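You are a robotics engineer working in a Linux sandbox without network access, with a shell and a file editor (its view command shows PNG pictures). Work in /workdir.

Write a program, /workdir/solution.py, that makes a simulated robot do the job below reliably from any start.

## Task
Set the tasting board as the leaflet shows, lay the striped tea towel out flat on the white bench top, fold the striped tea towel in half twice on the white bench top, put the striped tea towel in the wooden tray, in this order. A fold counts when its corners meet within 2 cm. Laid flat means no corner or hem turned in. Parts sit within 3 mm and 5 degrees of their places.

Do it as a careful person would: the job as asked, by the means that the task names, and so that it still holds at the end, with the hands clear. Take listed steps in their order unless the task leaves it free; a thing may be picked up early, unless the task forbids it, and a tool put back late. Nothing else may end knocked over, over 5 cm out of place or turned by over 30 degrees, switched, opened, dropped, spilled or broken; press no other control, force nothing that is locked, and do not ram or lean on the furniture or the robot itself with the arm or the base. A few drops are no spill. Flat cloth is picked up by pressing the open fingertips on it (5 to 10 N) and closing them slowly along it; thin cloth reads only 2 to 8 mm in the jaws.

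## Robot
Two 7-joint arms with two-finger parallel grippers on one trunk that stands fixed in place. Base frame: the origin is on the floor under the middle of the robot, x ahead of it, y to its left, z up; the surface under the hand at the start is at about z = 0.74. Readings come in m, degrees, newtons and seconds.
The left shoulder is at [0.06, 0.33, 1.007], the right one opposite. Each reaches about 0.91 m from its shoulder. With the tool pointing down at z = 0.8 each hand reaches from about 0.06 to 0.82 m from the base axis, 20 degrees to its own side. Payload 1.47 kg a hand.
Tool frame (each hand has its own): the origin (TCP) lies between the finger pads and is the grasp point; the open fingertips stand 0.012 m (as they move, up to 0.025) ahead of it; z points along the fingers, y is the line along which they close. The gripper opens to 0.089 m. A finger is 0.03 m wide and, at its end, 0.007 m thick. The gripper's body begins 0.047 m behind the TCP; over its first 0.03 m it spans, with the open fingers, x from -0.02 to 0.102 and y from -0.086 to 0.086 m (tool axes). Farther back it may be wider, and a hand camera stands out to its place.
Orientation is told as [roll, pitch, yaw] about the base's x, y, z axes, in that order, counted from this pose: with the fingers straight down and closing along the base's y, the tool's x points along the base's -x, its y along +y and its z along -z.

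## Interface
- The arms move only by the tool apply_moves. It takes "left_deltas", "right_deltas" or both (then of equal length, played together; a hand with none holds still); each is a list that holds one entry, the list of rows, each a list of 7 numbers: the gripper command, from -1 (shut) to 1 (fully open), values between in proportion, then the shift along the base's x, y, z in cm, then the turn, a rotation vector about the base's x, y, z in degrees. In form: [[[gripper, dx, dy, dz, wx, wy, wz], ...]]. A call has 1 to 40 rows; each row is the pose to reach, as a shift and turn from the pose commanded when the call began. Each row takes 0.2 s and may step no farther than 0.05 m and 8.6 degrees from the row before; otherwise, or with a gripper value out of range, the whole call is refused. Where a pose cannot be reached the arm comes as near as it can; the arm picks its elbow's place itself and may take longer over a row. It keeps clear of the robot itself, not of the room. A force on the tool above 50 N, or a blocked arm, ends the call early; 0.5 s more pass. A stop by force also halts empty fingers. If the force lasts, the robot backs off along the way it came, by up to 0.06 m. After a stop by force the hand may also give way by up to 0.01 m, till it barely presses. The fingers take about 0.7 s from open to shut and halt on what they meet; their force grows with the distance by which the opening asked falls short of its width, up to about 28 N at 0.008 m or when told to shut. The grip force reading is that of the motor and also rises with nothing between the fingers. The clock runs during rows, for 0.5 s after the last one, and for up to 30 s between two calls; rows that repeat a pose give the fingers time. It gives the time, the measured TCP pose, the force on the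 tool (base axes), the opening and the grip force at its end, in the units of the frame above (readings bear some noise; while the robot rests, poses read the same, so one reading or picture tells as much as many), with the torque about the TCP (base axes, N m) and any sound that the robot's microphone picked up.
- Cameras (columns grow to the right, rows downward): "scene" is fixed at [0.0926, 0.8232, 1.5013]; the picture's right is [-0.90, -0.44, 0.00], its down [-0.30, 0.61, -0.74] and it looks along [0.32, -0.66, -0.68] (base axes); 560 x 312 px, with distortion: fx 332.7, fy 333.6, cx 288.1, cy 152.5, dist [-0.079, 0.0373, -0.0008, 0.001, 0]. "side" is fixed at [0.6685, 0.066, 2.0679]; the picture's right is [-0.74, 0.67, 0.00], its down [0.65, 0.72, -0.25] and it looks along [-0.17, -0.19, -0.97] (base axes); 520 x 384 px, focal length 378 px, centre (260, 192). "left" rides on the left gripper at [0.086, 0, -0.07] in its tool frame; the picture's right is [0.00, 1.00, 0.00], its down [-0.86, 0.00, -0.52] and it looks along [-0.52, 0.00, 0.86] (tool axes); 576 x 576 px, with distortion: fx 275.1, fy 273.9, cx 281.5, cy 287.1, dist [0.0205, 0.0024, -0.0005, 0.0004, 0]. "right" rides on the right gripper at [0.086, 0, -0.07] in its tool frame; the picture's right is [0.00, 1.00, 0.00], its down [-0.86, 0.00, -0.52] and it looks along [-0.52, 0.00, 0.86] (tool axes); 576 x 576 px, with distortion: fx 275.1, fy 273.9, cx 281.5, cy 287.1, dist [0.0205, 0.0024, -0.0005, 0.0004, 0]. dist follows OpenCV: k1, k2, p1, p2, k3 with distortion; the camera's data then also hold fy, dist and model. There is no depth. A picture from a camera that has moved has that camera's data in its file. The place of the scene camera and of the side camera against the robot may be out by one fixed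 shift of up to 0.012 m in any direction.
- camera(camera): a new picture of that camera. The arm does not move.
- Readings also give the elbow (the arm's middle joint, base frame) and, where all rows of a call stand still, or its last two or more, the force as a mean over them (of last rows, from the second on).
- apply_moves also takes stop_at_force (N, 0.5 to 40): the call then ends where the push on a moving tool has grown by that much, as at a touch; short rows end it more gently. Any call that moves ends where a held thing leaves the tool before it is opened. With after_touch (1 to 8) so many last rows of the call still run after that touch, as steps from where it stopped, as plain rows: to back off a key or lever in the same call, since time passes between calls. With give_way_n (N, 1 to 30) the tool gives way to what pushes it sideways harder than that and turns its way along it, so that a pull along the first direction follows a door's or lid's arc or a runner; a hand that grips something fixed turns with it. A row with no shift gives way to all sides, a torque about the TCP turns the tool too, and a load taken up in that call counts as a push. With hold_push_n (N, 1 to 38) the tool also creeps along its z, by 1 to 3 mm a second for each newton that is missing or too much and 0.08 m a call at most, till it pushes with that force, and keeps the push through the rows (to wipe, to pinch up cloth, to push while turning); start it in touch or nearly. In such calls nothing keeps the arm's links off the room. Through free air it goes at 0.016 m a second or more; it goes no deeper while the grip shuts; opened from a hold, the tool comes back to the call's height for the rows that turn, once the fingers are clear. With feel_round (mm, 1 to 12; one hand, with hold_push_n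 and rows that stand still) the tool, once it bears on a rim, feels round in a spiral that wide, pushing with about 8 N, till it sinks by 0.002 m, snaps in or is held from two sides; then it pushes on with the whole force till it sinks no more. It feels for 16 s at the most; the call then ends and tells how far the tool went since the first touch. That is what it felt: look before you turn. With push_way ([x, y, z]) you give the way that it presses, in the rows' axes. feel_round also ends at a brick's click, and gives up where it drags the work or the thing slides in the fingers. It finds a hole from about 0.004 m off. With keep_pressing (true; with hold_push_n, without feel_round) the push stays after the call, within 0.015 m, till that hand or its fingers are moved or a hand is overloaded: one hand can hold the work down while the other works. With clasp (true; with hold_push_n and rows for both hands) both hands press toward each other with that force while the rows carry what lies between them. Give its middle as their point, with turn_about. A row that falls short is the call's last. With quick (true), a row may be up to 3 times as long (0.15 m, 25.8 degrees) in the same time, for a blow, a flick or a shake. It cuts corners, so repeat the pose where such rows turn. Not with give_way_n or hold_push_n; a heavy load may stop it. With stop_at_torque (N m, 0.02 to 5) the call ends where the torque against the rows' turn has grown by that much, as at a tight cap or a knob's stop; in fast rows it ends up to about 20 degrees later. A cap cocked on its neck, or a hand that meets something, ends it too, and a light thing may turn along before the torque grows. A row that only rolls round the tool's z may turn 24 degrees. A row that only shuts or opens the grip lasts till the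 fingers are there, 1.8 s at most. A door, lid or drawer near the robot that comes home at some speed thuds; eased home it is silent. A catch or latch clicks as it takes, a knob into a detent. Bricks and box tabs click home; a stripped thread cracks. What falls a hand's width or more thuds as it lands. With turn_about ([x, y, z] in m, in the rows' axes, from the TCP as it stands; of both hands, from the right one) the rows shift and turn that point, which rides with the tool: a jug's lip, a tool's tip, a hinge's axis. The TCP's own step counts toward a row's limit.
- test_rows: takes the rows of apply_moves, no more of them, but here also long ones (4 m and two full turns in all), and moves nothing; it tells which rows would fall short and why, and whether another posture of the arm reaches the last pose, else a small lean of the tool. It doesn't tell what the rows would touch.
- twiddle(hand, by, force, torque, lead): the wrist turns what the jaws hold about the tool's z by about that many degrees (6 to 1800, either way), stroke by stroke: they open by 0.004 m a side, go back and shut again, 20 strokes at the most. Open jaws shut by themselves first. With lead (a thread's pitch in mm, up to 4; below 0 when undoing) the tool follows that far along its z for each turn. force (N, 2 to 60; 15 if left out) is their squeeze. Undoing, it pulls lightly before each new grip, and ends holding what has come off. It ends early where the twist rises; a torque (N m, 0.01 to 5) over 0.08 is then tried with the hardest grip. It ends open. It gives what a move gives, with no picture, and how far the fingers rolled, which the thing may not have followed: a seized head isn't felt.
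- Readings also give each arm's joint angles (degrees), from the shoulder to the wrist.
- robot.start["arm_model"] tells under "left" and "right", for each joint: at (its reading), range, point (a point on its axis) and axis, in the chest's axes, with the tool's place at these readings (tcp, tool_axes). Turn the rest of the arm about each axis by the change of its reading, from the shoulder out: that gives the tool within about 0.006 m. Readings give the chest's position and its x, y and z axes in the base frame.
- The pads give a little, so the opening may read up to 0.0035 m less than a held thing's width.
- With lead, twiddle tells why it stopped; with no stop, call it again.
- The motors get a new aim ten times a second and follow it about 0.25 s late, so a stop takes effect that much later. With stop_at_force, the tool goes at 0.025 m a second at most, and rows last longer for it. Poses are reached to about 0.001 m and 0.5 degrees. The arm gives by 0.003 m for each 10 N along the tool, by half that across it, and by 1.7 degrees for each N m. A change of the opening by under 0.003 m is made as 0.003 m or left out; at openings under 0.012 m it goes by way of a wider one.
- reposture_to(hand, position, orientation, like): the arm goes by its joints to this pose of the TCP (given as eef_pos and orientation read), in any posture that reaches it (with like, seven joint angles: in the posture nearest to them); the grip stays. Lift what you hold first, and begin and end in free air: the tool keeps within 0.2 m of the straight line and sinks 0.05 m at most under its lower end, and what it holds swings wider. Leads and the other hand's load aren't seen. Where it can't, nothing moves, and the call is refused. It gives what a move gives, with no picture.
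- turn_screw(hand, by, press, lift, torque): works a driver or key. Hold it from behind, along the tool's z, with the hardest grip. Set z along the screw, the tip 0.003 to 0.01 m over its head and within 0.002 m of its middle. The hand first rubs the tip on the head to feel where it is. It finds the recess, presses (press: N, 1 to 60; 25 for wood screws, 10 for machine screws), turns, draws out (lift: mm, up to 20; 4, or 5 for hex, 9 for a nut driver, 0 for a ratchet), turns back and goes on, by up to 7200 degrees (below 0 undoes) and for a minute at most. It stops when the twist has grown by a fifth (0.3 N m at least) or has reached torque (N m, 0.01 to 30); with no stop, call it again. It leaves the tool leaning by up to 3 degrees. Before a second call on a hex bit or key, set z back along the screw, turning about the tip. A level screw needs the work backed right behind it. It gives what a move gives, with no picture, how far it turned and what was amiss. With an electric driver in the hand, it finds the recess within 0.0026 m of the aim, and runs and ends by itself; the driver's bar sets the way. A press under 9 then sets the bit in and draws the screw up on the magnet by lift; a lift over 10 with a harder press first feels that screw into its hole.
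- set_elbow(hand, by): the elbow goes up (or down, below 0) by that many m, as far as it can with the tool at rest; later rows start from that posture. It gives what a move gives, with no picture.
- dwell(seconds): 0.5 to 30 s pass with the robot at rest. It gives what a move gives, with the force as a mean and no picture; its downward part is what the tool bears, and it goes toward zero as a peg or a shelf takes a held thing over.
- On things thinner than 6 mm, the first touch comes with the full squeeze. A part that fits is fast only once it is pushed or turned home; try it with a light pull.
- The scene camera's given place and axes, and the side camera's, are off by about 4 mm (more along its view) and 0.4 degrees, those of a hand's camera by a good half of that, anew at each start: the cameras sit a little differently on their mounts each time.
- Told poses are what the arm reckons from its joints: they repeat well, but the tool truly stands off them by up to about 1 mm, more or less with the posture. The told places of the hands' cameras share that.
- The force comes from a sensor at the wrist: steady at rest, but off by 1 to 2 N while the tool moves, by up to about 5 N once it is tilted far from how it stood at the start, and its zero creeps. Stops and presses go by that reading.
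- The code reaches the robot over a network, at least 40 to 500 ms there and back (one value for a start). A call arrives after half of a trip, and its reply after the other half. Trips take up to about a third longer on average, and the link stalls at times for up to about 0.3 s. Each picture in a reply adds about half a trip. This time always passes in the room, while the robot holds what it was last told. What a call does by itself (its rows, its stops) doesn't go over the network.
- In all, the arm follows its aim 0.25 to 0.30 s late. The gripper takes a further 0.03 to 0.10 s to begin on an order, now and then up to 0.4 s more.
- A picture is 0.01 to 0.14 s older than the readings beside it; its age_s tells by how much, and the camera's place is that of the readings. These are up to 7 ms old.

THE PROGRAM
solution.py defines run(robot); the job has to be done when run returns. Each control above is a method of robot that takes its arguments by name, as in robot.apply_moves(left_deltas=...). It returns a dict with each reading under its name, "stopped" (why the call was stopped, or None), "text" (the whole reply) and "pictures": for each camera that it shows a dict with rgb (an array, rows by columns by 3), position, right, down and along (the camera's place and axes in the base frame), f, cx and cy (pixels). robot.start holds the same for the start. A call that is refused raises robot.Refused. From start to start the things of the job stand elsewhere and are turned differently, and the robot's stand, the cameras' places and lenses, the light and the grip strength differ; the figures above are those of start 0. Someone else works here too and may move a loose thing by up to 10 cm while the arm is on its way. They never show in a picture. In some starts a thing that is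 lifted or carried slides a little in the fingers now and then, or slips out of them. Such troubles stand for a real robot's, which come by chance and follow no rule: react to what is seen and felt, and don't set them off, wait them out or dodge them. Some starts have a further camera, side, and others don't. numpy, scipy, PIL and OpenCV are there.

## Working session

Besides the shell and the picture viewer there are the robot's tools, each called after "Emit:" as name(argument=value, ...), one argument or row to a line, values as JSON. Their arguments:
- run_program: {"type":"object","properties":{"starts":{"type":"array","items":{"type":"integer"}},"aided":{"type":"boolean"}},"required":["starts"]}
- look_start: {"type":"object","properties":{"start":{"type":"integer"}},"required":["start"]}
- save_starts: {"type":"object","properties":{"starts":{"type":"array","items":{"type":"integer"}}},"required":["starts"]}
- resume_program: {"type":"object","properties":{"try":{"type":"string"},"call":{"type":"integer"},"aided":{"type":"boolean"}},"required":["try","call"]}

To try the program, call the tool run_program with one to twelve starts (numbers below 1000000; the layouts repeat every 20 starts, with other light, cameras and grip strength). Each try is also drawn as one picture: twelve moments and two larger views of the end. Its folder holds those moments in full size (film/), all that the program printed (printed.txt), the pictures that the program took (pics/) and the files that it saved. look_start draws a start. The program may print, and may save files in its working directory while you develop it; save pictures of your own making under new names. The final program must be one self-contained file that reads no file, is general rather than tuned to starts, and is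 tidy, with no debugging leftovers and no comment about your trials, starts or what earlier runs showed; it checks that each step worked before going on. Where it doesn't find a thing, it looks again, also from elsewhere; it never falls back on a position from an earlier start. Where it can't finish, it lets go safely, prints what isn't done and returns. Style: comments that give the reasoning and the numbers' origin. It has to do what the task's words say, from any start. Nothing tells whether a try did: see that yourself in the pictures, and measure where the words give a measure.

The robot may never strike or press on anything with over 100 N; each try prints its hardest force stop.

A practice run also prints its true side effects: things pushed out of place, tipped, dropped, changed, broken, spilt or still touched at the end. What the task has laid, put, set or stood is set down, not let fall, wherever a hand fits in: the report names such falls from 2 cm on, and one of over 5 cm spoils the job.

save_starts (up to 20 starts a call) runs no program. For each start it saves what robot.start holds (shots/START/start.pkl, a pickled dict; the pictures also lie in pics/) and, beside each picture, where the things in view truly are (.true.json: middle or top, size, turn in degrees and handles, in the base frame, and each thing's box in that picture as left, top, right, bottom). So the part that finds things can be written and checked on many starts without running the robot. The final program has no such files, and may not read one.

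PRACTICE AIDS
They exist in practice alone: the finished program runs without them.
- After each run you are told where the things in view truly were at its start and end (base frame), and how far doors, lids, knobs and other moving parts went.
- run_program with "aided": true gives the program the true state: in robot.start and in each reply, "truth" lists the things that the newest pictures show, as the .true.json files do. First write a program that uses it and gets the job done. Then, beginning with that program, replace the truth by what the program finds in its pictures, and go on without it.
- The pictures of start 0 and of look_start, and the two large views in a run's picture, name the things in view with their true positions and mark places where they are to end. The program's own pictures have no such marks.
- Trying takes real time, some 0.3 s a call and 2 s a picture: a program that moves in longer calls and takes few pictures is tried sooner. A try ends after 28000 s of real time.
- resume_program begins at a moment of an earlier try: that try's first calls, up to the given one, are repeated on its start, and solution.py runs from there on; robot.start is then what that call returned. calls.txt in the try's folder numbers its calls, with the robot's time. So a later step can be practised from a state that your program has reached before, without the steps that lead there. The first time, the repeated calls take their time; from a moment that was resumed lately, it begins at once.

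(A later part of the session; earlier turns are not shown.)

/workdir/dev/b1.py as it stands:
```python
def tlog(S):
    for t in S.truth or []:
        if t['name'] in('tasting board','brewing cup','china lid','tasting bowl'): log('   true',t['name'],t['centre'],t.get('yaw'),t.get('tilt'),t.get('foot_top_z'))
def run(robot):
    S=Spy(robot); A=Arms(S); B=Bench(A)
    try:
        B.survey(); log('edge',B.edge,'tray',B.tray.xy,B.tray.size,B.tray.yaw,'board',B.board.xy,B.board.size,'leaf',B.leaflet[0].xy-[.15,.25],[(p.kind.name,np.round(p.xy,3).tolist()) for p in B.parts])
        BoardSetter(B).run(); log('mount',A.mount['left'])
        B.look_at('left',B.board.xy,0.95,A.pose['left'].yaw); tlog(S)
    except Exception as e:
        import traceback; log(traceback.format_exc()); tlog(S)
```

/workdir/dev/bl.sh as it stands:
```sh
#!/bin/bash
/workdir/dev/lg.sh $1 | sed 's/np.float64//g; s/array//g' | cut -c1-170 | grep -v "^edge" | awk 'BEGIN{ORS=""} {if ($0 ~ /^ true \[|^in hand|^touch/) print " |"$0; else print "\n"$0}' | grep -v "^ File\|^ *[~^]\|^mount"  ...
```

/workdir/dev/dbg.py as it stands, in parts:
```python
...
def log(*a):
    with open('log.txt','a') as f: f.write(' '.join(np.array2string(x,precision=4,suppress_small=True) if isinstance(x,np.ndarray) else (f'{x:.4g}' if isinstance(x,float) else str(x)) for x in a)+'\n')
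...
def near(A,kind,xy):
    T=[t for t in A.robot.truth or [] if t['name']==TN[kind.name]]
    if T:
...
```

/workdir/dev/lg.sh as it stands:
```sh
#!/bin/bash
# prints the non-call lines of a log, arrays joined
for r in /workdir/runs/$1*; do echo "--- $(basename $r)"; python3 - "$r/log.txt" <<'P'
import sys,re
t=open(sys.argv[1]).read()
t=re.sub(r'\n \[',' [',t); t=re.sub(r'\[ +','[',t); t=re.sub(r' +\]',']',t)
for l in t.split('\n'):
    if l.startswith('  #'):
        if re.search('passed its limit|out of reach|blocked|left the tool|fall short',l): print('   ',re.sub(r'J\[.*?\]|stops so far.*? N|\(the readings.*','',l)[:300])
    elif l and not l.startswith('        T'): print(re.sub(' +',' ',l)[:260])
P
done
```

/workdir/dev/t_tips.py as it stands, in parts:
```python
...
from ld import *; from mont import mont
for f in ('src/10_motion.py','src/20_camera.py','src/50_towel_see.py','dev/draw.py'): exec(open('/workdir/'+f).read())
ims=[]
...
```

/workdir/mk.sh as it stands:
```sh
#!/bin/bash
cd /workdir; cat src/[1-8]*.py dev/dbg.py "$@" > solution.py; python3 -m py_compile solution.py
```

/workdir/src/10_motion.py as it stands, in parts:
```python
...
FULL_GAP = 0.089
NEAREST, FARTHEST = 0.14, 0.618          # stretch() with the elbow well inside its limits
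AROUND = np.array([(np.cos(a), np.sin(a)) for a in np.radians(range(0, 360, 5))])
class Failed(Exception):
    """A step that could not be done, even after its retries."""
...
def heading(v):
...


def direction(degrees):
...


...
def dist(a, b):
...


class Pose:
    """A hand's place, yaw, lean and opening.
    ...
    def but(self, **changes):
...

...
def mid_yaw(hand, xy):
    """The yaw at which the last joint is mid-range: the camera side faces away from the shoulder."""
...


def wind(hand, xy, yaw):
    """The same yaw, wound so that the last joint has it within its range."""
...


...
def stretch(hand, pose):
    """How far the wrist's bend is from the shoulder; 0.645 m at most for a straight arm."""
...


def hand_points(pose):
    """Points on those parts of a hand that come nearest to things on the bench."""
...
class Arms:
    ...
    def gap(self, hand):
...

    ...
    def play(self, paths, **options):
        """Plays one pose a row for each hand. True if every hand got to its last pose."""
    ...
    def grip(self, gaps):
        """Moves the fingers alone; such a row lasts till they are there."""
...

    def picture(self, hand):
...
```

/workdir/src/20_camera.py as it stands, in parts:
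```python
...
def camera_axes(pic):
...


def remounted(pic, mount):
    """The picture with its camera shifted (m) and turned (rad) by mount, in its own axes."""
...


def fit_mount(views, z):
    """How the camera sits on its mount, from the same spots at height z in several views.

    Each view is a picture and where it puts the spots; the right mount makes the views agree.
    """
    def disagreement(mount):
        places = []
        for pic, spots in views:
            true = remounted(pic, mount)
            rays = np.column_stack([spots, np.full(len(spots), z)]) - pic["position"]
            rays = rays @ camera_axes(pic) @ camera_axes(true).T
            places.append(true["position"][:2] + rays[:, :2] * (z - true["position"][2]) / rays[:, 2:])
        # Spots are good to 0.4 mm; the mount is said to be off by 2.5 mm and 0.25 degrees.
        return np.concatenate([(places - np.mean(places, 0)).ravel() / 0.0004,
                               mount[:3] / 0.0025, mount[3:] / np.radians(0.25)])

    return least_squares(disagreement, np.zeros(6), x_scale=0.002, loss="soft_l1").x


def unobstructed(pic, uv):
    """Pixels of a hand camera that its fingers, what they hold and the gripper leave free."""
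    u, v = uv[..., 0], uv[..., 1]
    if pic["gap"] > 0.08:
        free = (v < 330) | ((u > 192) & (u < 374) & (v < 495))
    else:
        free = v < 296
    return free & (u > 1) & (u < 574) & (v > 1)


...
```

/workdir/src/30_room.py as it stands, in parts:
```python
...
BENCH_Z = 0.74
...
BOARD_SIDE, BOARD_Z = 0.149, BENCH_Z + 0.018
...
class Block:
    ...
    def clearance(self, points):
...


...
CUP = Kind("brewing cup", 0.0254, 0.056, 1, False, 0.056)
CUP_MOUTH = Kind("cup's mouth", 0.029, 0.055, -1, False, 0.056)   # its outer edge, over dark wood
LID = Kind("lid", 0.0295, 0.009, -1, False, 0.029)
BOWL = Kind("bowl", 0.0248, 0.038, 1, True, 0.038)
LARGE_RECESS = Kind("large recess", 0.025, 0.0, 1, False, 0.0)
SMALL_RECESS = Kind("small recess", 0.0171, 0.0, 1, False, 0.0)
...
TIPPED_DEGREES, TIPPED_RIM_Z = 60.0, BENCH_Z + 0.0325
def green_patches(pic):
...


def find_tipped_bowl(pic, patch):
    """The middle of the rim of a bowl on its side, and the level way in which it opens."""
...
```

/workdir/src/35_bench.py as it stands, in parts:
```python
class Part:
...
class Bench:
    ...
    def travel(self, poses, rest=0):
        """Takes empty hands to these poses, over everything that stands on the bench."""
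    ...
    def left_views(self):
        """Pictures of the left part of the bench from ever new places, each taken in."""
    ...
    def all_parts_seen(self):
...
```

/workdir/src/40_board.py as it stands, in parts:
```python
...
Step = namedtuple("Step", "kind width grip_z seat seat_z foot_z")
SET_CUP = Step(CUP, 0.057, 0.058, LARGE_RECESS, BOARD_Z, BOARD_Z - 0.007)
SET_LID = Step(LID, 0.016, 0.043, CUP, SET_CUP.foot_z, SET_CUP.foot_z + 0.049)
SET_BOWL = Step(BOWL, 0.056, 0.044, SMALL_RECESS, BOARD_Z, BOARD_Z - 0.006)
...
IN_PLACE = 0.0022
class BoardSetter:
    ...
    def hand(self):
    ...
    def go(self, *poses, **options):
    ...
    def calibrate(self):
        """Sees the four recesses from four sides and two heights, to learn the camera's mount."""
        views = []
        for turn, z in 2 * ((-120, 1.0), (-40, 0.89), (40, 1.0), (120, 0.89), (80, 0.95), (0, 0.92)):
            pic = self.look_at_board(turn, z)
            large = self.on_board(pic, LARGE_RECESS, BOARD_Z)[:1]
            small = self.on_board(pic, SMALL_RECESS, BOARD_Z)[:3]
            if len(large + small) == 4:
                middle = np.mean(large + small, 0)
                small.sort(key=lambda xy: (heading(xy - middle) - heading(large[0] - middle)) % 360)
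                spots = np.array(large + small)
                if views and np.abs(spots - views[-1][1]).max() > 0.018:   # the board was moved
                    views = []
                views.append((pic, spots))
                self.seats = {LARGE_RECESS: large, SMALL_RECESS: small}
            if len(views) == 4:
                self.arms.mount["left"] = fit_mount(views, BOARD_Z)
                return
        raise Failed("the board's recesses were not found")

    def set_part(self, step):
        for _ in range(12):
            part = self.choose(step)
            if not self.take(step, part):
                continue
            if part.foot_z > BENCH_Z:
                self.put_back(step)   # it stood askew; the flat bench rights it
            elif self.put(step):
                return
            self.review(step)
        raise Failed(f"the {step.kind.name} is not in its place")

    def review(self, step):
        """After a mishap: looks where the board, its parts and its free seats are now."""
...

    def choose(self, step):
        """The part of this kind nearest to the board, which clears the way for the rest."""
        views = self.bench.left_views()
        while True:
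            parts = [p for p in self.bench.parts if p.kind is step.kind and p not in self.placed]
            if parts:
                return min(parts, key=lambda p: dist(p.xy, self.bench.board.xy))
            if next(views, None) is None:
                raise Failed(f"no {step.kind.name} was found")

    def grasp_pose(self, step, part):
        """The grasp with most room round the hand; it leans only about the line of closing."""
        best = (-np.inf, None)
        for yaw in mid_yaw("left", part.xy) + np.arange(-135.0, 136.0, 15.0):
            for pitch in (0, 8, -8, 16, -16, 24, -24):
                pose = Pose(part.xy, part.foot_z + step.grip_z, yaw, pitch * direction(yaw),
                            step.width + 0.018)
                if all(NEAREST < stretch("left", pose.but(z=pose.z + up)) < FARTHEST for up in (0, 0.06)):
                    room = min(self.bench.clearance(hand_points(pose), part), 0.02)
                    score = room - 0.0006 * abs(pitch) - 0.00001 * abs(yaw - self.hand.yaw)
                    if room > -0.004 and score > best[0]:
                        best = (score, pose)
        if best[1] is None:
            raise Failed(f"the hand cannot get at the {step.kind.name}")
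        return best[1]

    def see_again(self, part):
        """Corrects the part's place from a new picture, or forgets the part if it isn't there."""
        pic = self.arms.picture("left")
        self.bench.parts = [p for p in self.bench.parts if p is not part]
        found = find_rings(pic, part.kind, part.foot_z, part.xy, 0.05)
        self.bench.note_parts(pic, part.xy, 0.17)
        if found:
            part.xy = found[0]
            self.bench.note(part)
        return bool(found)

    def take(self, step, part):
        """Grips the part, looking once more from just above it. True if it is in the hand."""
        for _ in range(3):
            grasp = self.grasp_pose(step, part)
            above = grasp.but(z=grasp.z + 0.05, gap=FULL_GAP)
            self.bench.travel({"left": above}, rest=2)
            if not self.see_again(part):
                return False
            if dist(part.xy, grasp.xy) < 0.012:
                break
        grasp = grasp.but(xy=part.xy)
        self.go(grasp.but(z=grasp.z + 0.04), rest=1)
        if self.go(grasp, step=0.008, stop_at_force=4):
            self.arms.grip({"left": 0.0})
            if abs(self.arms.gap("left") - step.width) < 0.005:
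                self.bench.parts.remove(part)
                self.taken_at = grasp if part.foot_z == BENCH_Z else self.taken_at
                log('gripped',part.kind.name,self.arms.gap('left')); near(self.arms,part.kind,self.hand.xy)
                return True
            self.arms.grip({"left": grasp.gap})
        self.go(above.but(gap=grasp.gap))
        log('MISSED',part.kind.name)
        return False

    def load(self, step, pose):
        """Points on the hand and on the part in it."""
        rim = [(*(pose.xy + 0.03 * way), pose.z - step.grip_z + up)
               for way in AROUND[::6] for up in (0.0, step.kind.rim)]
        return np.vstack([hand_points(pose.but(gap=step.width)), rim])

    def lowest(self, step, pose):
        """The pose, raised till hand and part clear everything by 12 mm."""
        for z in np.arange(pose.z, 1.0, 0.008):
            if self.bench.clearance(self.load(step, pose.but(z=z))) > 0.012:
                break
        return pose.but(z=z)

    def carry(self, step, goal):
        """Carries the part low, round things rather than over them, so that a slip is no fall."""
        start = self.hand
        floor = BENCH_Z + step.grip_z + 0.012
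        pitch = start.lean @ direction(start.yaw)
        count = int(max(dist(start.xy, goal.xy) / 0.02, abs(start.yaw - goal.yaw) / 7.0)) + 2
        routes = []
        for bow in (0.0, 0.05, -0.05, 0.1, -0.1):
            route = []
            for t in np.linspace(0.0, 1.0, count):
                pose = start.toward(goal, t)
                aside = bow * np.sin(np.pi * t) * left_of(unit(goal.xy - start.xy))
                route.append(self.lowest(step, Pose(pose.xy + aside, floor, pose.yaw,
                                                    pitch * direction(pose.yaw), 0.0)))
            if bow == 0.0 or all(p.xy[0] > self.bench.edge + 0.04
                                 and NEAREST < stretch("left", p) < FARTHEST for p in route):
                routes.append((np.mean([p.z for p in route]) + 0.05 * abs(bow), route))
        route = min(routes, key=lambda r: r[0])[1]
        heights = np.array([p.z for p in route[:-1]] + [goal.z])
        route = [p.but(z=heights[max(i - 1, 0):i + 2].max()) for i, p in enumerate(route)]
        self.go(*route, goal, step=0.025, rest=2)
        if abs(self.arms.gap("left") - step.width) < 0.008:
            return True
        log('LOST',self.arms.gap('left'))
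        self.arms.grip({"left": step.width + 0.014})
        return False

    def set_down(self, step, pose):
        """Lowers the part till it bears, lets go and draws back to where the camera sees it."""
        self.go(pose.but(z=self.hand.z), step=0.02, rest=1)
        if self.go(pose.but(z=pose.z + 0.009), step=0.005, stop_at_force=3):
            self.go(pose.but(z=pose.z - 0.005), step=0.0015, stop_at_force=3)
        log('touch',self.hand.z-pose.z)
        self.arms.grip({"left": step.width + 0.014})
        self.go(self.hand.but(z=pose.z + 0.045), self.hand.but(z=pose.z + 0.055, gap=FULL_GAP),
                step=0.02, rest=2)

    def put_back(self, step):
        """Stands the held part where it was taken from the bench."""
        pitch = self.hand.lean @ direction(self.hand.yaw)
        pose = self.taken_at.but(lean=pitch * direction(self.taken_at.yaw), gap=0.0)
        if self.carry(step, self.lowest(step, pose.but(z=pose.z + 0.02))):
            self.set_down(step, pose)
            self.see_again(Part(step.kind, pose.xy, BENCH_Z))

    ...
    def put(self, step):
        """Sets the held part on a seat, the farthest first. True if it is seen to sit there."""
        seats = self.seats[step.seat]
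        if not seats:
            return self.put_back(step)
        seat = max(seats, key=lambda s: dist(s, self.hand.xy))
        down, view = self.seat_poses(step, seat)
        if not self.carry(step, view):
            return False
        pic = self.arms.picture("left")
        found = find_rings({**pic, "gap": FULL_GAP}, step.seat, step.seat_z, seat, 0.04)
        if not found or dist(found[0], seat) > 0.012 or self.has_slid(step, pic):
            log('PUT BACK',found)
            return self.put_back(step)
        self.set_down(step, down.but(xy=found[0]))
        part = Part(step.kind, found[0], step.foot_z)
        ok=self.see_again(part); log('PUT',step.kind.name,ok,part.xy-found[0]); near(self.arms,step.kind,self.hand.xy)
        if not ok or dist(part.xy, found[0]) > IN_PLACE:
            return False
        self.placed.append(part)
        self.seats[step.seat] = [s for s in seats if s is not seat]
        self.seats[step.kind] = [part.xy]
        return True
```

```bash
cd /workdir && python3 - <<'P'
s=open('src/40_board.py').read()
def rep(a,b):
    global s
    assert a in s, a
    s=s.replace(a,b)
rep("SET_LID = Step(LID, 0.016, 0.043, CUP, ","SET_LID = Step(LID, 0.016, 0.043, CUP_MOUTH, ")
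rep('''            if part.foot_z > BENCH_Z:
                self.put_back(step)   # it stood askew; the flat bench rights it
            elif self.put(step):
                return
            self.review(step)
''','''            if part.foot_z > BENCH_Z:
                self.put_back(step)   # it stood askew; the flat bench rights it
            elif self.put(step):
                return
            self.review(step)
''')
rep('''            part = self.choose(step)
            if not self.take(step, part):
                continue
            if part.foot_z > BENCH_Z:
                self.put_back(step)   # it stood askew; the flat bench rights it
            elif self.put(step):
                return
            self.review(step)
''','''            part = self.choose(step)
            if self.take(step, part):
                if part.foot_z > BENCH_Z:
                    self.put_back(step)   # it stood askew; the flat bench rights it
                elif self.put(step):
                    return
            self.review(step)
''')
a=s.index('    def choose(self, step):'); b=s.index('    def grasp_pose')
s=s[:a]+'''    def choose(self, step):
        """The part of this kind nearest to the board, which clears the way for the rest."""
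        if not self.bench.all_parts_seen():
            for pic in self.bench.left_views():
                if self.bench.all_parts_seen() or self.right_bowl(pic):
                    break
        parts = [p for p in self.bench.parts if p.kind is step.kind and p not in self.placed]
        if not parts:
            raise Failed(f"no {step.kind.name} was found")
        return min(parts, key=lambda p: dist(p.xy, self.bench.board.xy))

    def right_bowl(self, pic):
        """Stands up a bowl that this picture shows on its side. True if there was one."""
        for patch in green_patches(pic):
            if patch[0] > self.bench.edge and self.bench.clearance(np.array([[*patch, BENCH_Z]])) > 0.015:
                for turn in (0, 80, -80, 145, -145):
                    self.bench.travel({"left": Pose(patch, 0.9, mid_yaw("left", patch) + turn)}, 2)
                    found = find_tipped_bowl(self.arms.picture("left"), patch)
                    if found:
                        return self.stand_up(*found)
        return False

    def stand_up(self, rim, way):
        """Takes a tipped bowl across its rim, and leans the hand over till the bowl is upright."""
        step, best = SET_BOWL, (-0.004, None, None)
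        for yaw in (wind("left", rim, heading(way) + flip) for flip in (0, 180)):
            for lean in (30, 20, 40, 10, 50):
                grasp = Pose(rim, TIPPED_RIM_Z + 0.004, yaw, -lean * way, step.width + 0.022)
                upright = grasp.but(z=BENCH_Z + step.grip_z, lean=(TIPPED_DEGREES - lean) * way, gap=0.0)
                points = np.vstack([hand_points(grasp), hand_points(upright.but(gap=grasp.gap))])
                room = min(self.bench.clearance(points), points[:, 2].min() - BENCH_Z, 0.005)
                if (room > best[0] and abs(yaw - mid_yaw("left", rim)) < 150
                        and all(NEAREST < stretch("left", p) < FARTHEST for p in (grasp, upright))):
                    best = (room, grasp, upright)
        _, grasp, upright = best
        log('STAND UP',rim,heading(way),grasp and (grasp.yaw,grasp.lean))
        if grasp is None:
            raise Failed("the hand cannot get at a tipped bowl")
        if self.grasp(step, grasp):
            self.go(grasp.but(z=upright.z + 0.012, gap=0.0), upright.but(z=upright.z + 0.015),
                    step=0.01, turn=5.0)
            self.set_down(step, upright)
            self.see_again(Part(BOWL, rim, BENCH_Z)); near(self.arms,BOWL,rim)
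        return True

'''+s[b:]
a=s.index('    def take(self, step, part):'); b=s.index('    def load(')
s=s[:a]+'''    def grasp(self, step, pose):
        """Goes down round the part and shuts the fingers. True if they hold its width."""
        above = pose.but(z=pose.z + 0.04)
        if dist(self.hand.pos, above.pos) > 0.03:
            self.bench.travel({"left": above})
        self.go(above, rest=1)
        if self.go(pose, step=0.008, stop_at_force=4):
            self.arms.grip({"left": 0.0})
            if abs(self.arms.gap("left") - step.width) < 0.005:
                return True
            self.arms.grip({"left": pose.gap})
        self.go(above)
        log('MISSED',step.kind.name)
        return False

    def take(self, step, part):
        """Grips the part; one on the bench is first seen once more from just above."""
        pose = self.grasp_pose(step, part)
        for _ in range(3 if part.foot_z == BENCH_Z else 0):
            self.bench.travel({"left": pose.but(z=pose.z + 0.05, gap=FULL_GAP)}, rest=2)
            if not self.see_again(part):
                return False
            if dist(part.xy, pose.xy) < 0.012:
                # Seen from here, a rim's rounded lip reads 0.7 mm too far from the camera.
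                self.taken_at = pose = pose.but(xy=part.xy - 0.0007 * direction(pose.yaw))
                break
            pose = self.grasp_pose(step, part)
        self.bench.parts.remove(part)
        return self.grasp(step, pose)

'''+s[b:]
a=s.index('    def set_down(self'); b=s.index('    def put_back(')
s=s[:a]+'''    def lower(self, pose):
        """Lowers the part till it bears. Gives how far above the pose that is."""
        self.go(pose.but(z=self.hand.z), step=0.02, rest=1)
        if self.go(pose.but(z=min(pose.z + 0.009, self.hand.z)), step=0.005, stop_at_force=3):
            self.go(pose.but(z=pose.z - 0.006), step=0.0015, stop_at_force=3)
        log('touch',self.hand.z-pose.z)
        return self.hand.z - pose.z

    def set_down(self, step, pose, feel=False):
        """Stands the part down, lets go and draws back to where the camera sees it."""
        first = self.lower(pose)
        if feel and first > 0.0035:
            # It is on the seat's edge, or has sunk in the fingers. Seats have 1 mm of play.
            for way in [*AROUND[::12], np.zeros(2)]:
                self.go(self.hand.but(z=pose.z + first + 0.009))
                if self.lower(pose.but(xy=pose.xy + 0.0016 * way)) < first - 0.0035:
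                    break
        self.arms.grip({"left": step.width + 0.014})
        self.go(self.hand.but(z=pose.z + 0.045), self.hand.but(z=pose.z + 0.055, gap=FULL_GAP),
                step=0.02, rest=2)

'''+s[b:]
rep('''        self.set_down(step, down.but(xy=found[0]))
        part = Part(step.kind, found[0], step.foot_z)
        ok=self.see_again(part); log('PUT',step.kind.name,ok,part.xy-found[0]); near(self.arms,step.kind,self.hand.xy)
        if not ok or dist(part.xy, found[0]) > IN_PLACE:
            return False
        self.placed.append(part)
        self.seats[step.seat] = [s for s in seats if s is not seat]
        self.seats[step.kind] = [part.xy]
        return True
''','''        # Two measures that agree are better than one; if they don't, the board has shifted.
        spot = (found[0] + seat) / 2 if dist(found[0], seat) < 0.002 else found[0]
        self.set_down(step, down.but(xy=spot), feel=True)
        part = Part(step.kind, spot, step.foot_z)
        ok=self.see_again(part); log('PUT',step.kind.name,ok,part.xy-spot,'seat moved',found[0]-seat); near(self.arms,step.kind,self.hand.xy)
        if not ok or dist(part.xy, spot) > IN_PLACE:
            return False
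        self.placed.append(part)
        self.seats[step.seat] = [s for s in seats if s is not seat]
        if step is SET_CUP:
            self.seats[CUP_MOUTH] = [spot]
        return True
''')
rep('''        views = []
        for turn, z in 2''','''        views = []
        for turn, z in 2''')
rep('''                self.seats = {LARGE_RECESS: large, SMALL_RECESS: small}
            if len(views) == 4:
                self.arms.mount["left"] = fit_mount(views, BOARD_Z)
                return
''','''            if len(views) == 4:
                self.arms.mount["left"], spots = fit_mount(views, BOARD_Z)
                self.seats = {LARGE_RECESS: [spots[0]], SMALL_RECESS: list(spots[1:])}
                log('mount',self.arms.mount['left'])
                return
''')
rep('''"""The pose, raised till hand and part clear everything by 12 mm."""
        for z in np.arange(pose.z, 1.0, 0.008):
            if self.bench.clearance(self.load(step, pose.but(z=z))) > 0.012:''','''"""The pose, raised till hand and part clear everything by 8 mm."""
        for z in np.arange(pose.z, 1.0, 0.005):
            if self.bench.clearance(self.load(step, pose.but(z=z))) > 0.008:''')
rep("floor = BENCH_Z + step.grip_z + 0.012","floor = BENCH_Z + step.grip_z + 0.008")
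rep("self.go(*route, goal, step=0.025, rest=2)","self.go(*route, goal, step=0.016, turn=6.0, rest=2)")
open('src/40_board.py','w').write(s)
s=open('src/20_camera.py').read()
a=s.index('def fit_mount'); b=s.index('def unobstructed')
s=s[:a]+'''def fit_mount(views, z):
    """How the camera sits on its mount, and where some spots at height z truly are.

    Each view is a picture and where it puts the spots; the right mount makes the views agree.
    """
    def places(mount):
        for pic, spots in views:
            true = remounted(pic, mount)
            rays = np.column_stack([spots, np.full(len(spots), z)]) - pic["position"]
            rays = rays @ camera_axes(pic) @ camera_axes(true).T
            yield true["position"][:2] + rays[:, :2] * (z - true["position"][2]) / rays[:, 2:]

    def disagreement(mount):
        seen = np.array(list(places(mount)))
        # Spots are good to 0.4 mm; the mount is said to be off by 2.5 mm and 0.25 degrees.
        return np.concatenate([(seen - seen.mean(0)).ravel() / 0.0004,
                               mount[:3] / 0.0025, mount[3:] / np.radians(0.25)])

    mount = least_squares(disagreement, np.zeros(6), x_scale=0.002, loss="soft_l1").x
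    return mount, np.mean(list(places(mount)), 0)


'''+s[b:]
open('src/20_camera.py','w').write(s)
P
sed -i "s/BoardSetter(B).run(); log('mount',A.mount\['left'\])/BoardSetter(B).run()/" dev/b1.py; ./mk.sh dev/b1.py
```

```text
(no output)
```

Emit:
run_program(
  starts=[711,610,25,813,914,1015],
  aided=true,
)

```text
start 711: the program ran to its end; ended at 286 s after 140 calls; force stops 0; side effects: none; picture: runs/021_start711/film.png
truly, at the start (base frame, m): tasting board middle [0.476, 0.075, 0.749], turned 69.0 degrees; brewing cup middle [0.426, 0.249, 0.768], turned -165.0 degrees; china lid middle [0.294, 0.354, 0.754], turned 112.0 degrees; tasting bowl middle [0.55, 0.217, 0.759], turned -93.0 degrees; tasting bowl middle [0.308, 0.215, 0.759], turned 86.0 degrees; tasting bowl middle [0.332, 0.025, 0.759], turned -89.0 degrees; striped tea towel middle [0.419, -0.139, 0.757], its own corners [[0.329, -0.134, 0.741], [0.412, -0.163, 0.741], [0.549, -0.087, 0.741], [0.391, -0.041, 0.741]], 24% lying open; white bench top top [0.546, -0.16, 0.74], turned -90.0 degrees; towel tray top [0.386, -0.52, 0.745], turned -90.0 degrees; wooden tray middle [0.386, -0.52, 0.752], turned -90.0 degrees; leaflet middle [0.771, 0.112, 0.873], turned -92.0 degrees
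truly, at the end (base frame, m): tasting board middle [0.476, 0.075, 0.749], turned 69.0 degrees; brewing cup middle [0.43, 0.054, 0.779], turned 17.0 degrees; china lid middle [0.431, 0.054, 0.814], turned 114.0 degrees; tasting bowl middle [0.495, 0.028, 0.771], turned 140.0 degrees; tasting bowl middle [0.457, 0.121, 0.771], turned -180.0 degrees; tasting bowl middle [0.522, 0.095, 0.771], turned -89.0 degrees; striped tea towel middle [0.419, -0.139, 0.757], its own corners [[0.329, -0.134, 0.741], [0.412, -0.163, 0.741], [0.549, -0.087, 0.741], [0.391, -0.041, 0.741]], 24% lying open; towel tray top [0.386, -0.52, 0.745], turned -90.0 degrees; leaflet middle [0.771, 0.112, 0.873], turned -92.0 degrees; wooden tray middle [0.386, -0.52, 0.752], turned -90.0 degrees

start 610: the program ran to its end; ended at 206 s after 106 calls; force stops 0; side effects: none; picture: runs/021_start610/film.png
truly, at the start (base frame, m): tasting board middle [0.507, 0.13, 0.749], turned 41.0 degrees; brewing cup middle [0.547, 0.336, 0.768], turned 107.0 degrees; china lid middle [0.453, 0.405, 0.754], turned 104.0 degrees; tasting bowl middle [0.267, 0.035, 0.759], turned -72.0 degrees; tasting bowl middle [0.346, 0.282, 0.759], turned 105.0 degrees; tasting bowl middle [0.331, 0.186, 0.759], turned -143.0 degrees; striped tea towel middle [0.477, -0.116, 0.759], its own corners [[0.368, -0.102, 0.741], [0.441, -0.15, 0.741], [0.564, -0.042, 0.741], [0.512, -0.023, 0.741]], 21% lying open; white bench top top [0.546, -0.11, 0.74], turned -90.0 degrees; towel tray top [0.386, -0.47, 0.745], turned -90.0 degrees; wooden tray middle [0.386, -0.47, 0.752], turned -90.0 degrees; leaflet middle [0.781, 0.211, 0.873], turned -90.0 degrees
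truly, at the end (base frame, m): tasting board middle [0.508, 0.13, 0.749], turned 42.0 degrees; brewing cup middle [0.458, 0.132, 0.779], turned 109.0 degrees; china lid middle [0.458, 0.131, 0.814], turned 104.0 degrees; tasting bowl middle [0.511, 0.18, 0.771], turned 113.0 degrees; tasting bowl middle [0.504, 0.079, 0.771], turned 145.0 degrees; tasting bowl middle [0.558, 0.127, 0.771], turned 163.0 degrees; striped tea towel middle [0.477, -0.116, 0.759], its own corners [[0.368, -0.102, 0.741], [0.441, -0.15, 0.741], [0.564, -0.042, 0.741], [0.512, -0.023, 0.741]], 21% lying open; towel tray top [0.386, -0.47, 0.745], turned -90.0 degrees; leaflet middle [0.781, 0.211, 0.873], turned -90.0 degrees; wooden tray middle [0.386, -0.47, 0.752], turned -90.0 degrees

start 25: the program ran to its end; ended at 181 s after 105 calls; force stops 0; side effects: none; picture: runs/021_start25/film.png
truly, at the start (base frame, m): tasting board middle [0.651, 0.256, 0.749], turned 151.0 degrees; brewing cup middle [0.492, 0.22, 0.768], turned 170.0 degrees; china lid middle [0.42, 0.317, 0.754], turned 108.0 degrees; tasting bowl middle [0.391, 0.201, 0.759], turned 76.0 degrees; tasting bowl middle [0.686, 0.418, 0.759], turned -22.0 degrees; tasting bowl middle [0.509, 0.432, 0.759], turned 153.0 degrees; striped tea towel middle [0.548, -0.063, 0.76], its own corners [[0.46, -0.046, 0.741], [0.513, -0.093, 0.741], [0.665, 0.002, 0.741], [0.54, -0.085, 0.795]], 20% lying open; white bench top top [0.696, -0.06, 0.74], turned -90.0 degrees; towel tray top [0.536, -0.42, 0.745], turned -90.0 degrees; wooden tray middle [0.536, -0.42, 0.752], turned -90.0 degrees
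truly, at the end (base frame, m): tasting board middle [0.651, 0.256, 0.749], turned 151.0 degrees; brewing cup middle [0.665, 0.208, 0.779], turned 173.0 degrees; china lid middle [0.666, 0.208, 0.814], turned 106.0 degrees; tasting bowl middle [0.636, 0.304, 0.771], turned 79.0 degrees; tasting bowl middle [0.602, 0.243, 0.771], turned 13.0 degrees; tasting bowl middle [0.699, 0.27, 0.771], turned 127.0 degrees; striped tea towel middle [0.548, -0.063, 0.76], its own corners [[0.46, -0.046, 0.741], [0.513, -0.093, 0.741], [0.665, 0.002, 0.741], [0.54, -0.085, 0.795]], 20% lying open; white bench top top [0.696, -0.06, 0.74], turned -90.0 degrees; towel tray top [0.536, -0.42, 0.745], turned -90.0 degrees; leaflet middle [0.92, 0.121, 0.873], turned -91.0 degrees; wooden tray middle [0.536, -0.42, 0.752], turned -90.0 degrees

start 813: the program ran to its end; ended at 184 s after 87 calls; force stops 0; side effects: none; picture: runs/021_start813/film.png
truly, at the start (base frame, m): tasting board middle [0.631, 0.199, 0.749], turned -5.0 degrees; brewing cup middle [0.652, 0.419, 0.768], turned 30.0 degrees; china lid middle [0.712, 0.511, 0.754], turned -106.0 degrees; tasting bowl middle [0.485, 0.395, 0.759], turned -62.0 degrees; tasting bowl middle [0.459, 0.487, 0.759], turned -19.0 degrees; tasting bowl middle [0.446, 0.115, 0.759], turned -171.0 degrees; striped tea towel middle [0.6, -0.014, 0.757], its own corners [[0.501, -0.031, 0.741], [0.583, -0.05, 0.741], [0.686, 0.082, 0.741], [0.561, 0.1, 0.741]], 26% lying open; white bench top top [0.696, -0.01, 0.74], turned -90.0 degrees; towel tray top [0.536, -0.37, 0.745], turned -90.0 degrees
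truly, at the end (base frame, m): tasting board middle [0.632, 0.199, 0.749], turned -5.0 degrees; brewing cup middle [0.599, 0.236, 0.779], turned 27.0 degrees; china lid middle [0.599, 0.236, 0.814], turned -109.0 degrees; tasting bowl middle [0.665, 0.161, 0.771], turned -41.0 degrees; tasting bowl middle [0.593, 0.166, 0.771], turned 122.0 degrees; tasting bowl middle [0.671, 0.231, 0.771], turned -66.0 degrees; striped tea towel middle [0.6, -0.014, 0.757], its own corners [[0.501, -0.031, 0.741], [0.583, -0.05, 0.741], [0.686, 0.082, 0.741], [0.561, 0.1, 0.741]], 26% lying open; white bench top top [0.696, -0.01, 0.74], turned -90.0 degrees; towel tray top [0.536, -0.37, 0.745], turned -90.0 degrees; leaflet middle [0.891, 0.216, 0.873], turned -91.0 degrees; wooden tray middle [0.536, -0.37, 0.752], turned -90.0 degrees

start 914: the program ran to its end; ended at 206 s after 132 calls; force stops 0; side effects: none; picture: runs/021_start914/film.png
truly, at the start (base frame, m): tasting board middle [0.574, 0.12, 0.749], turned -62.0 degrees; brewing cup middle [0.542, 0.282, 0.768], turned 51.0 degrees; china lid middle [0.384, 0.382, 0.754], turned -15.0 degrees; tasting bowl middle [0.373, 0.283, 0.759], turned 93.0 degrees; tasting bowl middle [0.666, 0.305, 0.759], turned 22.0 degrees; tasting bowl middle [0.397, -0.005, 0.759], turned -37.0 degrees; striped tea towel middle [0.534, -0.127, 0.759], its own corners [[0.448, -0.13, 0.741], [0.516, -0.167, 0.741], [0.669, -0.044, 0.741], [0.539, -0.015, 0.742]], 23% lying open; white bench top top [0.646, -0.11, 0.74], turned -90.0 degrees; towel tray top [0.486, -0.47, 0.745], turned -90.0 degrees; wooden tray middle [0.486, -0.47, 0.752], turned -90.0 degrees
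truly, at the end (base frame, m): tasting board middle [0.574, 0.12, 0.749], turned -62.0 degrees; brewing cup middle [0.588, 0.168, 0.779], turned 48.0 degrees; china lid middle [0.384, 0.382, 0.754], turned -15.0 degrees; tasting bowl middle [0.373, 0.283, 0.759], turned 93.0 degrees; tasting bowl middle [0.666, 0.305, 0.759], turned 22.0 degrees; tasting bowl middle [0.397, -0.005, 0.759], turned -37.0 degrees; striped tea towel middle [0.534, -0.127, 0.759], its own corners [[0.448, -0.13, 0.741], [0.516, -0.167, 0.741], [0.669, -0.044, 0.741], [0.539, -0.015, 0.742]], 23% lying open; white bench top top [0.646, -0.11, 0.74], turned -90.0 degrees; towel tray top [0.486, -0.47, 0.745], turned -90.0 degrees; wooden tray middle [0.486, -0.47, 0.752], turned -90.0 degrees; leaflet middle [0.854, 0.217, 0.873], turned -90.0 degrees

start 1015: the program ran to its end; ended at 145 s after 86 calls; force stops 0; side effects: none; picture: runs/021_start1015/film.png
truly, at the start (base frame, m): tasting board middle [0.61, 0.187, 0.749], turned 64.0 degrees; brewing cup middle [0.451, 0.214, 0.768], turned 50.0 degrees; china lid middle [0.477, 0.364, 0.754], turned 170.0 degrees; tasting bowl middle [0.356, 0.258, 0.759], turned -81.0 degrees; tasting bowl middle [0.622, 0.409, 0.759], turned -82.0 degrees; tasting bowl middle [0.416, 0.097, 0.759], turned 1.0 degrees; striped tea towel middle [0.547, -0.059, 0.758], its own corners [[0.457, -0.084, 0.741], [0.534, -0.116, 0.741], [0.618, 0.042, 0.741], [0.52, 0.065, 0.741]], 23% lying open; white bench top top [0.646, -0.06, 0.74], turned -90.0 degrees; towel tray top [0.486, -0.42, 0.745], turned -90.0 degrees; wooden tray middle [0.486, -0.42, 0.752], turned -90.0 degrees; leaflet middle [0.869, 0.231,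 0.873], turned -92.0 degrees
truly, at the end (base frame, m): tasting board middle [0.609, 0.186, 0.749], turned 64.0 degrees; brewing cup middle [0.562, 0.169, 0.779], turned 50.0 degrees; china lid middle [0.562, 0.169, 0.814], turned 170.0 degrees; tasting bowl middle [0.594, 0.235, 0.771], turned 103.0 degrees; tasting bowl middle [0.624, 0.138, 0.771], turned -56.0 degrees; tasting bowl middle [0.656, 0.203, 0.771], turned -24.0 degrees; striped tea towel middle [0.551, -0.056, 0.757], its own corners [[0.457, -0.084, 0.741], [0.533, -0.116, 0.741], [0.618, 0.042, 0.741], [0.564, 0.089, 0.741]], 24% lying open; white bench top top [0.646, -0.06, 0.74], turned -90.0 degrees; towel tray top [0.486, -0.42, 0.745], turned -90.0 degrees; leaflet middle [0.869, 0.231, 0.873], turned -92.0 degrees; wooden tray middle [0.486, -0.42, 0.752], turned -90.0 degrees
```

```bash
cd /workdir && for s in 711 610 25 914; do dev/bl.sh 021_start$s | grep -v "^ true t\|^ true b\|^ true c" | cut -c1-200 | head -34; done; grep -h "left the tool" runs/021_*/log.txt | cut -c1-120
```

```text
--- 021_start711
PUT brewing cup False [0. 0.] seat moved [-0. 0.0005] | true [0.0002 0.0032] foot 0.747 tilt 18 |touch 0.003 |in hand [-0.0001 -0.0006 0.0017] 0.7778 | true [0.0002 -0.0006] foot 0.781 tilt 1 |touch 0
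PUT brewing cup True [-0.001 -0.0003] seat moved [0.0001 0.0002] | true [-0.0002 0.0008] foot 0.751 tilt 0 |in hand [0.0007 0.0001 0.0013] 0.5139 | true [0.0004 0.0011] foot 0.83 tilt 0 |touch -0.0001
PUT lid True [-0.0004 0.0004] seat moved [-0.0001 -0.] | true [0.0005 0.0008] foot 0.8 tilt 0 |in hand [0.0017 -0.0002 0.0018] 0.9167 | true [0.0009 0.0005] foot 0.781 tilt 0 |touch 0.0006
PUT bowl True [-0.0005 0.0008] seat moved [-0. -0.0005] | true [0.0009 -0.0007] foot 0.752 tilt 0 |in hand [-0.0021 -0.0001 0.0027] 0.9583 | true [-0.0003 -0.0001] foot 0.802 tilt 0 |touch 0.0002
PUT bowl True [0.0003 0.0007] seat moved [-0.0003 -0.0002] | true [-0.0006 -0.0003] foot 0.752 tilt 0 |in hand [0.001 -0.0015 0.0034] 0.9306 | true [0.0004 -0.0006] foot 0.782 tilt 0 |touch -0.0002
PUT bowl True [0.0002 0.0008] seat moved [0.0005 0.0003] | true [0.0001 -0.0004] foot 0.752 tilt 0

--- 021_start610
PUT brewing cup True [0.0001 -0.0007] seat moved [-0.0007 0.0001] | true [0. -0.0021] foot 0.751 tilt 0 |in hand [0.0015 -0.0004 -0.0007] 0.5972 | true [0.0008 -0.0017] foot 0.83 tilt 0 |touch -0.0002
PUT lid True [0.0009 -0.0012] seat moved [0.0005 -0.0014] | true [-0.0002 -0.0013] foot 0.8 tilt 0 |in hand [-0.0008 -0.0011 -0.0021] 0.75 | true [-0.0009 -0.0017] foot 0.781 tilt 0 |touch 0.0004
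PUT bowl True [0.0005 0.0002] seat moved [0.0013 -0.0006] | true [-0.0002 -0.0011] foot 0.752 tilt 0 |in hand [-0.0009 -0.0019 -0.0022] 0.7222 | true [-0.0005 -0.0019] foot 0.782 tilt 0 |touch 0.0001
PUT bowl True [-0.0005 -0.0006] seat moved [0.0006 -0.0017] | true [0.0001 -0.0009] foot 0.752 tilt 0 |in hand [0.0004 0.0015 -0.0012] 0.9167 | true [-0.0005 0.002] foot 0.781 tilt 0 |touch 0.006 |tou
PUT bowl True [0.0004 0.0003] seat moved [0.0006 -0.0004] | true [-0.0003 0.0018] foot 0.752 tilt 0

--- 021_start25
PUT brewing cup True [-0. 0.0009] seat moved [0. -0.0016] | true [-0.0003 0.0008] foot 0.751 tilt 0 |in hand [-0.0004 -0.0003 -0.0003] 0.6667 | true [-0.0008 -0.0001] foot 0.83 tilt 0 |touch -0.0004
PUT lid True [0.0005 0.0009] seat moved [0.0003 0.0009] | true [0.0004 0.0004] foot 0.8 tilt 0 |in hand [0.0005 -0.0003 0.0008] 0.9444 | true [-0.0009 0.0006] foot 0.782 tilt 0 |touch -0.0003
PUT bowl True [-0.0005 0.0004] seat moved [0.0003 -0.001] | true [-0.0001 0.0005] foot 0.752 tilt 0 |in hand [0.0004 -0.0017 0.0016] 0.9583 | true [0.0011 0.0008] foot 0.781 tilt 1 |touch 0.0005
PUT bowl True [0.0005 0.0005] seat moved [-0.0003 -0.] | true [-0.0002 0.0017] foot 0.752 tilt 0 |in hand [0.0007 -0.0004 0.0005] 0.9306 | true [-0.0003 0.0009] foot 0.78 tilt 0 |touch 0.0013
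PUT bowl True [0.0005 0.0007] seat moved [0.0002 0.] | true [-0.0006 0.0001] foot 0.752 tilt 0

--- 021_start914
PUT brewing cup True [-0.0003 -0.0013] seat moved [-0.0002 0.0001] | true [0.0002 0.0004] foot 0.751 tilt 0
MISSED lid
MISSED lid
MISSED lid
MISSED lid
MISSED lid
MISSED lid
MISSED lid
MISSED lid
MISSED lid
MISSED lid
MISSED lid
Traceback (most recent call last):
<run_path>.Failed: the lid is not in its place
```

```bash
cd /workdir && grep -n "MISSED" -B8 runs/021_start914/log.txt | head -10 | cut -c1-230; echo; grep -n "PUT brewing cup False" -B22 runs/021_start711/log.txt | cut -c1-200 | grep -v "^.*true" ; grep "^mount" runs/021_start*/log.txt; grep -n "^PUT bowl" -B22 runs/021_start610/log.txt | tail -22 | grep "touch\|stop_at_force" | cut -c1-150
```

```text
40-  #33 54.1s/46 apply  l n19 [0.5534, 0.1268, 0.98] [-0.3, -0.1, 157.6] F[-0.03, -0.17, -0.04] g0.0887/0.0 J[71, 19, -56, 99, 17, 70, -12] 
41-  #34 camera left
42-  #35 56.4s/49 apply  l n4 [0.5894, 0.1641, 0.8856] [-0.4, -0.2, 162.6] F[0.2, -0.3, 0.1] g0.0343/0.1 J[62, 31, -52, 102, 27, 60, -18] 
43-  #36 57.5s/49 apply  l n2 [0.5893, 0.1645, 0.886] [-0.4, -0.1, 162.7] F[-0.03, -0.11, -0.07] g0.0343/0.1 J[62, 31, -52, 102, 27, 60, -18] 
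44-  #37 59.9s/51 apply {'stop_at_force': 4} l n7 [0.5891, 0.1646, 0.8461] [-0.4, -0.1, 162.6] F[0.0, -0.1, 0.0] g0.0343/0.0 J[60, 34, -49, 104, 30, 55, -20] 
45-  #38 61.3s/52 apply  l n2 [0.5891, 0.1648, 0.8461] [0.0, 0.2, 162.6] F[0.03, -0.04, 0.05] g0.0/20.0 J[60, 33, -49, 105, 30, 55, -20] 
46-  #39 62.7s/52 apply  l n2 [0.5891, 0.1647, 0.8461] [-0.1, 0.2, 162.6] F[0.03, -0.01, 0.04] g0.034/0.1 J[60, 33, -49, 105, 30, 55, -20] 
47-  #40 63.7s/53 apply  l n2 [0.5885, 0.1648, 0.8862] [-0.1, 0.3, 162.6] F[-0.1, 0.0, -0.3] g0.034/0.1 J[61, 30, -51, 103, 27, 59, -17] 
48:MISSED lid
--

39-  #32 62.3s/50 apply  l n2 [0.4295, 0.0555, 0.8325] [0.2, 0.6, -89.2] F[0.0, -0.1, -1.2] g0.0565/28.2 J[63, 10, -26, 129, 6, 41, 122] 
40-  #33 64.1s/52 apply {'stop_at_force': 3} l n4 [0.4297, 0.0554, 0.8237] [0.2, 0.6, -89.2] F[0.1, 0.0, -0.2] g0.0565/28.5 J[62, 12, -26, 129, 7, 40, 122] stopped in row 4 (left hand): the force on t
41-touch 0.0147
42-  #34 65.3s/53 apply  l n1 [0.4292, 0.0556, 0.8317] [0.2, 0.6, -89.2] F[0.0, 0.0, -1.1] g0.0565/27.8 J[63, 11, -26, 129, 6, 41, 122] 
43-  #35 66.6s/55 apply  l n2 [0.4286, 0.054, 0.8321] [0.3, 0.1, -89.2] F[0.2, 0.0, -1.1] g0.0565/27.4 J[63, 10, -26, 129, 6, 40, 122] 
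44-  #36 68.4s/56 apply {'stop_at_force': 3} l n4 [0.4289, 0.0535, 0.8238] [0.3, 0.0, -89.2] F[0.2, -0.2, -0.4] g0.0565/28.4 J[62, 11, -25, 129, 7, 39, 122] stopped in row 4 (left hand): the force on 
45-touch 0.0148
46-  #37 69.6s/57 apply  l n1 [0.4281, 0.0541, 0.8323] [0.3, 0.0, -89.1] F[0.0, 0.2, -1.4] g0.0565/27.9 J[62, 10, -26, 129, 6, 40, 122] 
47-  #38 70.9s/59 apply  l n2 [0.4284, 0.0532, 0.8321] [-0.2, 0.0, -89.2] F[0.0, 0.0, -1.4] g0.0565/27.7 J[62, 11, -25, 129, 7, 41, 122] 
48-  #39 72.8s/61 apply {'stop_at_force': 3} l n4 [0.4284, 0.0531, 0.8236] [-0.3, -0.1, -89.2] F[0.4, -0.6, -0.4] g0.0565/28.4 J[62, 12, -25, 129, 8, 40, 121] stopped in row 4 (left hand): the force o
49-touch 0.0146
50-  #40 74.2s/62 apply  l n1 [0.4288, 0.0533, 0.8321] [-0.2, 0.0, -89.2] F[0.0, 0.1, -1.4] g0.0561/27.7 J[62, 11, -25, 128, 7, 41, 122] 
51-  #41 75.6s/63 apply  l n2 [0.4313, 0.0522, 0.8321] [-0.2, 0.0, -89.2] F[0.0, 0.2, -1.2] g0.0561/27.7 J[62, 11, -25, 128, 7, 41, 121] 
52-  #42 77.3s/66 apply {'stop_at_force': 3} l n4 [0.431, 0.0519, 0.8247] [-0.2, -0.1, -89.7] F[-0.5, -0.2, 0.4] g0.0561/27.5 J[61, 12, -25, 128, 8, 40, 121] stopped in row 4 (left hand): the force on
53-touch 0.0157
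54-  #43 78.5s/67 apply  l n1 [0.4307, 0.0523, 0.8327] [-0.2, -0.1, -89.7] F[0.0, 0.0, -1.3] g0.0561/27.9 J[61, 11, -25, 128, 7, 41, 121] 
55-  #44 79.9s/68 apply  l n2 [0.4305, 0.0531, 0.8324] [0.3, 0.0, -89.2] F[0.0, -0.1, -1.5] g0.0561/27.7 J[62, 11, -25, 129, 7, 41, 122] 
56-  #45 81.8s/70 apply {'stop_at_force': 3} l n4 [0.4308, 0.0538, 0.8249] [0.4, 0.0, -89.2] F[-0.4, -0.1, -0.3] g0.0561/27.9 J[61, 11, -25, 129, 7, 39, 122] stopped in row 4 (left hand): the force on
57-touch 0.0159
58-  #46 83.4s/72 apply  l n2 [0.4308, 0.0538, 0.8249] [0.3, 0.0, -89.2] F[-0.14, -0.08, -0.52] g0.0716/0.0 J[61, 11, -25, 129, 7, 39, 122] 
59-  #47 85.4s/73 apply  l n5 [0.4308, 0.054, 0.8634] [0.3, 0.0, -89.2] F[-0.09, 0.07, -0.27] g0.0888/0.1 J[62, 7, -25, 127, 4, 45, 124] 
60-  #48 camera left
61:PUT brewing cup False [0. 0.] seat moved [-0.      0.0005]
runs/021_start1015/log.txt:mount [ 0.0004  0.0003 -0.0013 -0.0023  0.0001  0.    ]
runs/021_start25/log.txt:mount [-0.0006  0.0021  0.0025 -0.0053  0.0028  0.001 ]
runs/021_start610/log.txt:mount [ 0.0006  0.0002 -0.0055  0.     -0.0007 -0.0004]
runs/021_start711/log.txt:mount [ 0.0024 -0.0001  0.0028 -0.0027 -0.0008 -0.0003]
runs/021_start813/log.txt:mount [ 0.0016  0.0001 -0.002  -0.0064 -0.0013 -0.0009]
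runs/021_start914/log.txt:mount [ 0.0006 -0.0013 -0.0002 -0.0052  0.0052  0.0012]
113-  #87 177.5s/161 apply {'stop_at_force': 3} l n3 [0.5129, 0.1807, 0.8049] [0.0, -0.1, 86.5] F[0.2, 0.1, -0.5] g0.0543/27.6 J[71, 26, -54, 124, 32,
114-  #88 179.3s/162 apply {'stop_at_force': 3} l n12 [0.513, 0.1803, 0.8022] [0.0, 0.0, 86.5] F[0.1, 0.1, 0.0] g0.0543/27.7 J[70, 27, -54, 124, 32, 4
115-touch 0.0062
118-  #91 183.2s/166 apply {'stop_at_force': 3} l n3 [0.5101, 0.1823, 0.8041] [0.0, 0.0, 87.0] F[0.2, 0.2, -0.4] g0.0543/27.8 J[71, 26, -54, 125, 31, 
119-  #92 185.1s/167 apply {'stop_at_force': 3} l n12 [0.5101, 0.182, 0.8019] [0.0, 0.0, 87.0] F[0.1, 0.3, 0.2] g0.0543/28.0 J[71, 26, -54, 125, 31, 4
120-touch 0.0059
123-  #95 189.0s/171 apply {'stop_at_force': 3} l n3 [0.5102, 0.1794, 0.8046] [0.0, 0.0, 86.5] F[0.4, 0.2, -0.6] g0.0543/28.0 J[71, 25, -53, 125, 31, 
124-  #96 190.8s/173 apply {'stop_at_force': 3} l n12 [0.5101, 0.1791, 0.8019] [0.0, 0.0, 86.5] F[0.3, 0.0, 0.1] g0.0543/28.0 J[70, 26, -53, 125, 31, 
125-touch 0.0059
128-  #99 194.8s/177 apply {'stop_at_force': 3} l n3 [0.5109, 0.1785, 0.805] [0.0, 0.0, 86.5] F[0.3, 0.0, -0.5] g0.0543/27.6 J[70, 25, -53, 125, 30, 4
129-  #100 197.5s/180 apply {'stop_at_force': 3} l n12 [0.5113, 0.1782, 0.7963] [0.0, 0.0, 86.5] F[0.1, -0.9, -0.4] g0.0543/28.4 J[69, 26, -51, 125, 3
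130-touch 0.0003
```

```bash
cd /workdir && sed -n 1,12p runs/021_start914/log.txt | grep "^edge" | cut -c90-400;  sed -n 33,41p runs/021_start914/log.txt | cut -c1-140; grep -n "in hand" -A1 -m1 runs/021_start711/log.txt; grep -n "^touch" -m2 runs/021_start711/log.txt; ls runs/021_start711/pics | grep png | sed -n 10,16p
```

```text
2 ] leaf [0.7474 0.0143] [('bowl', [0.4, -0.006]), ('bowl', [0.671, 0.304]), ('bowl', [0.376, 0.282]), ('brewing cup', [0.545, 0.28]), ('lid', [0.387, 0.381])]
  #28 camera left
PUT brewing cup True [-0.0003 -0.0013] seat moved [-0.0002  0.0001]
      true [0.0002 0.0004] foot 0.751 tilt 0
  #29 45.6s/40 apply  l n1 [0.5877, 0.1674, 0.8699] [0.1, 0.0, -84.4] F[0.0, -0.2, 0.0] g0.0887/0.0 J[53, 27, -41, 104, 21, 55, 98] 
  #30 48.4s/42 apply  l n11 [0.3874, 0.3809, 0.8333] [0.0, 0.0, -81.4] F[0.33, -0.06, -0.17] g0.0887/0.0 J[43, -21, -55, 154, -27, 41, 110] 
  #31 camera left
  #32 49.7s/43 apply  l n2 [0.3872, 0.3807, 0.8703] [0.2, -0.1, -81.3] F[-0.1, -0.3, 0.1] g0.0887/0.0 J[40, -28, -49, 152, -27, 50, 111] 
  #33 54.1s/46 apply  l n19 [0.5534, 0.1268, 0.98] [-0.3, -0.1, 157.6] F[-0.03, -0.17, -0.04] g0.0887/0.0 J[71, 19, -56, 99, 17, 70, -12] 
  #34 camera left
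25:in hand [-0.0024 -0.0003 -0.0025] 0.3472
26-      true [0.0002 0.0055] foot 0.772 tilt 0
29:touch 0.0146
33:touch 0.0148
016_left.png
019_left.png
022_left.png
029_left.png
061_left.png
065_left.png
068_left.png
```

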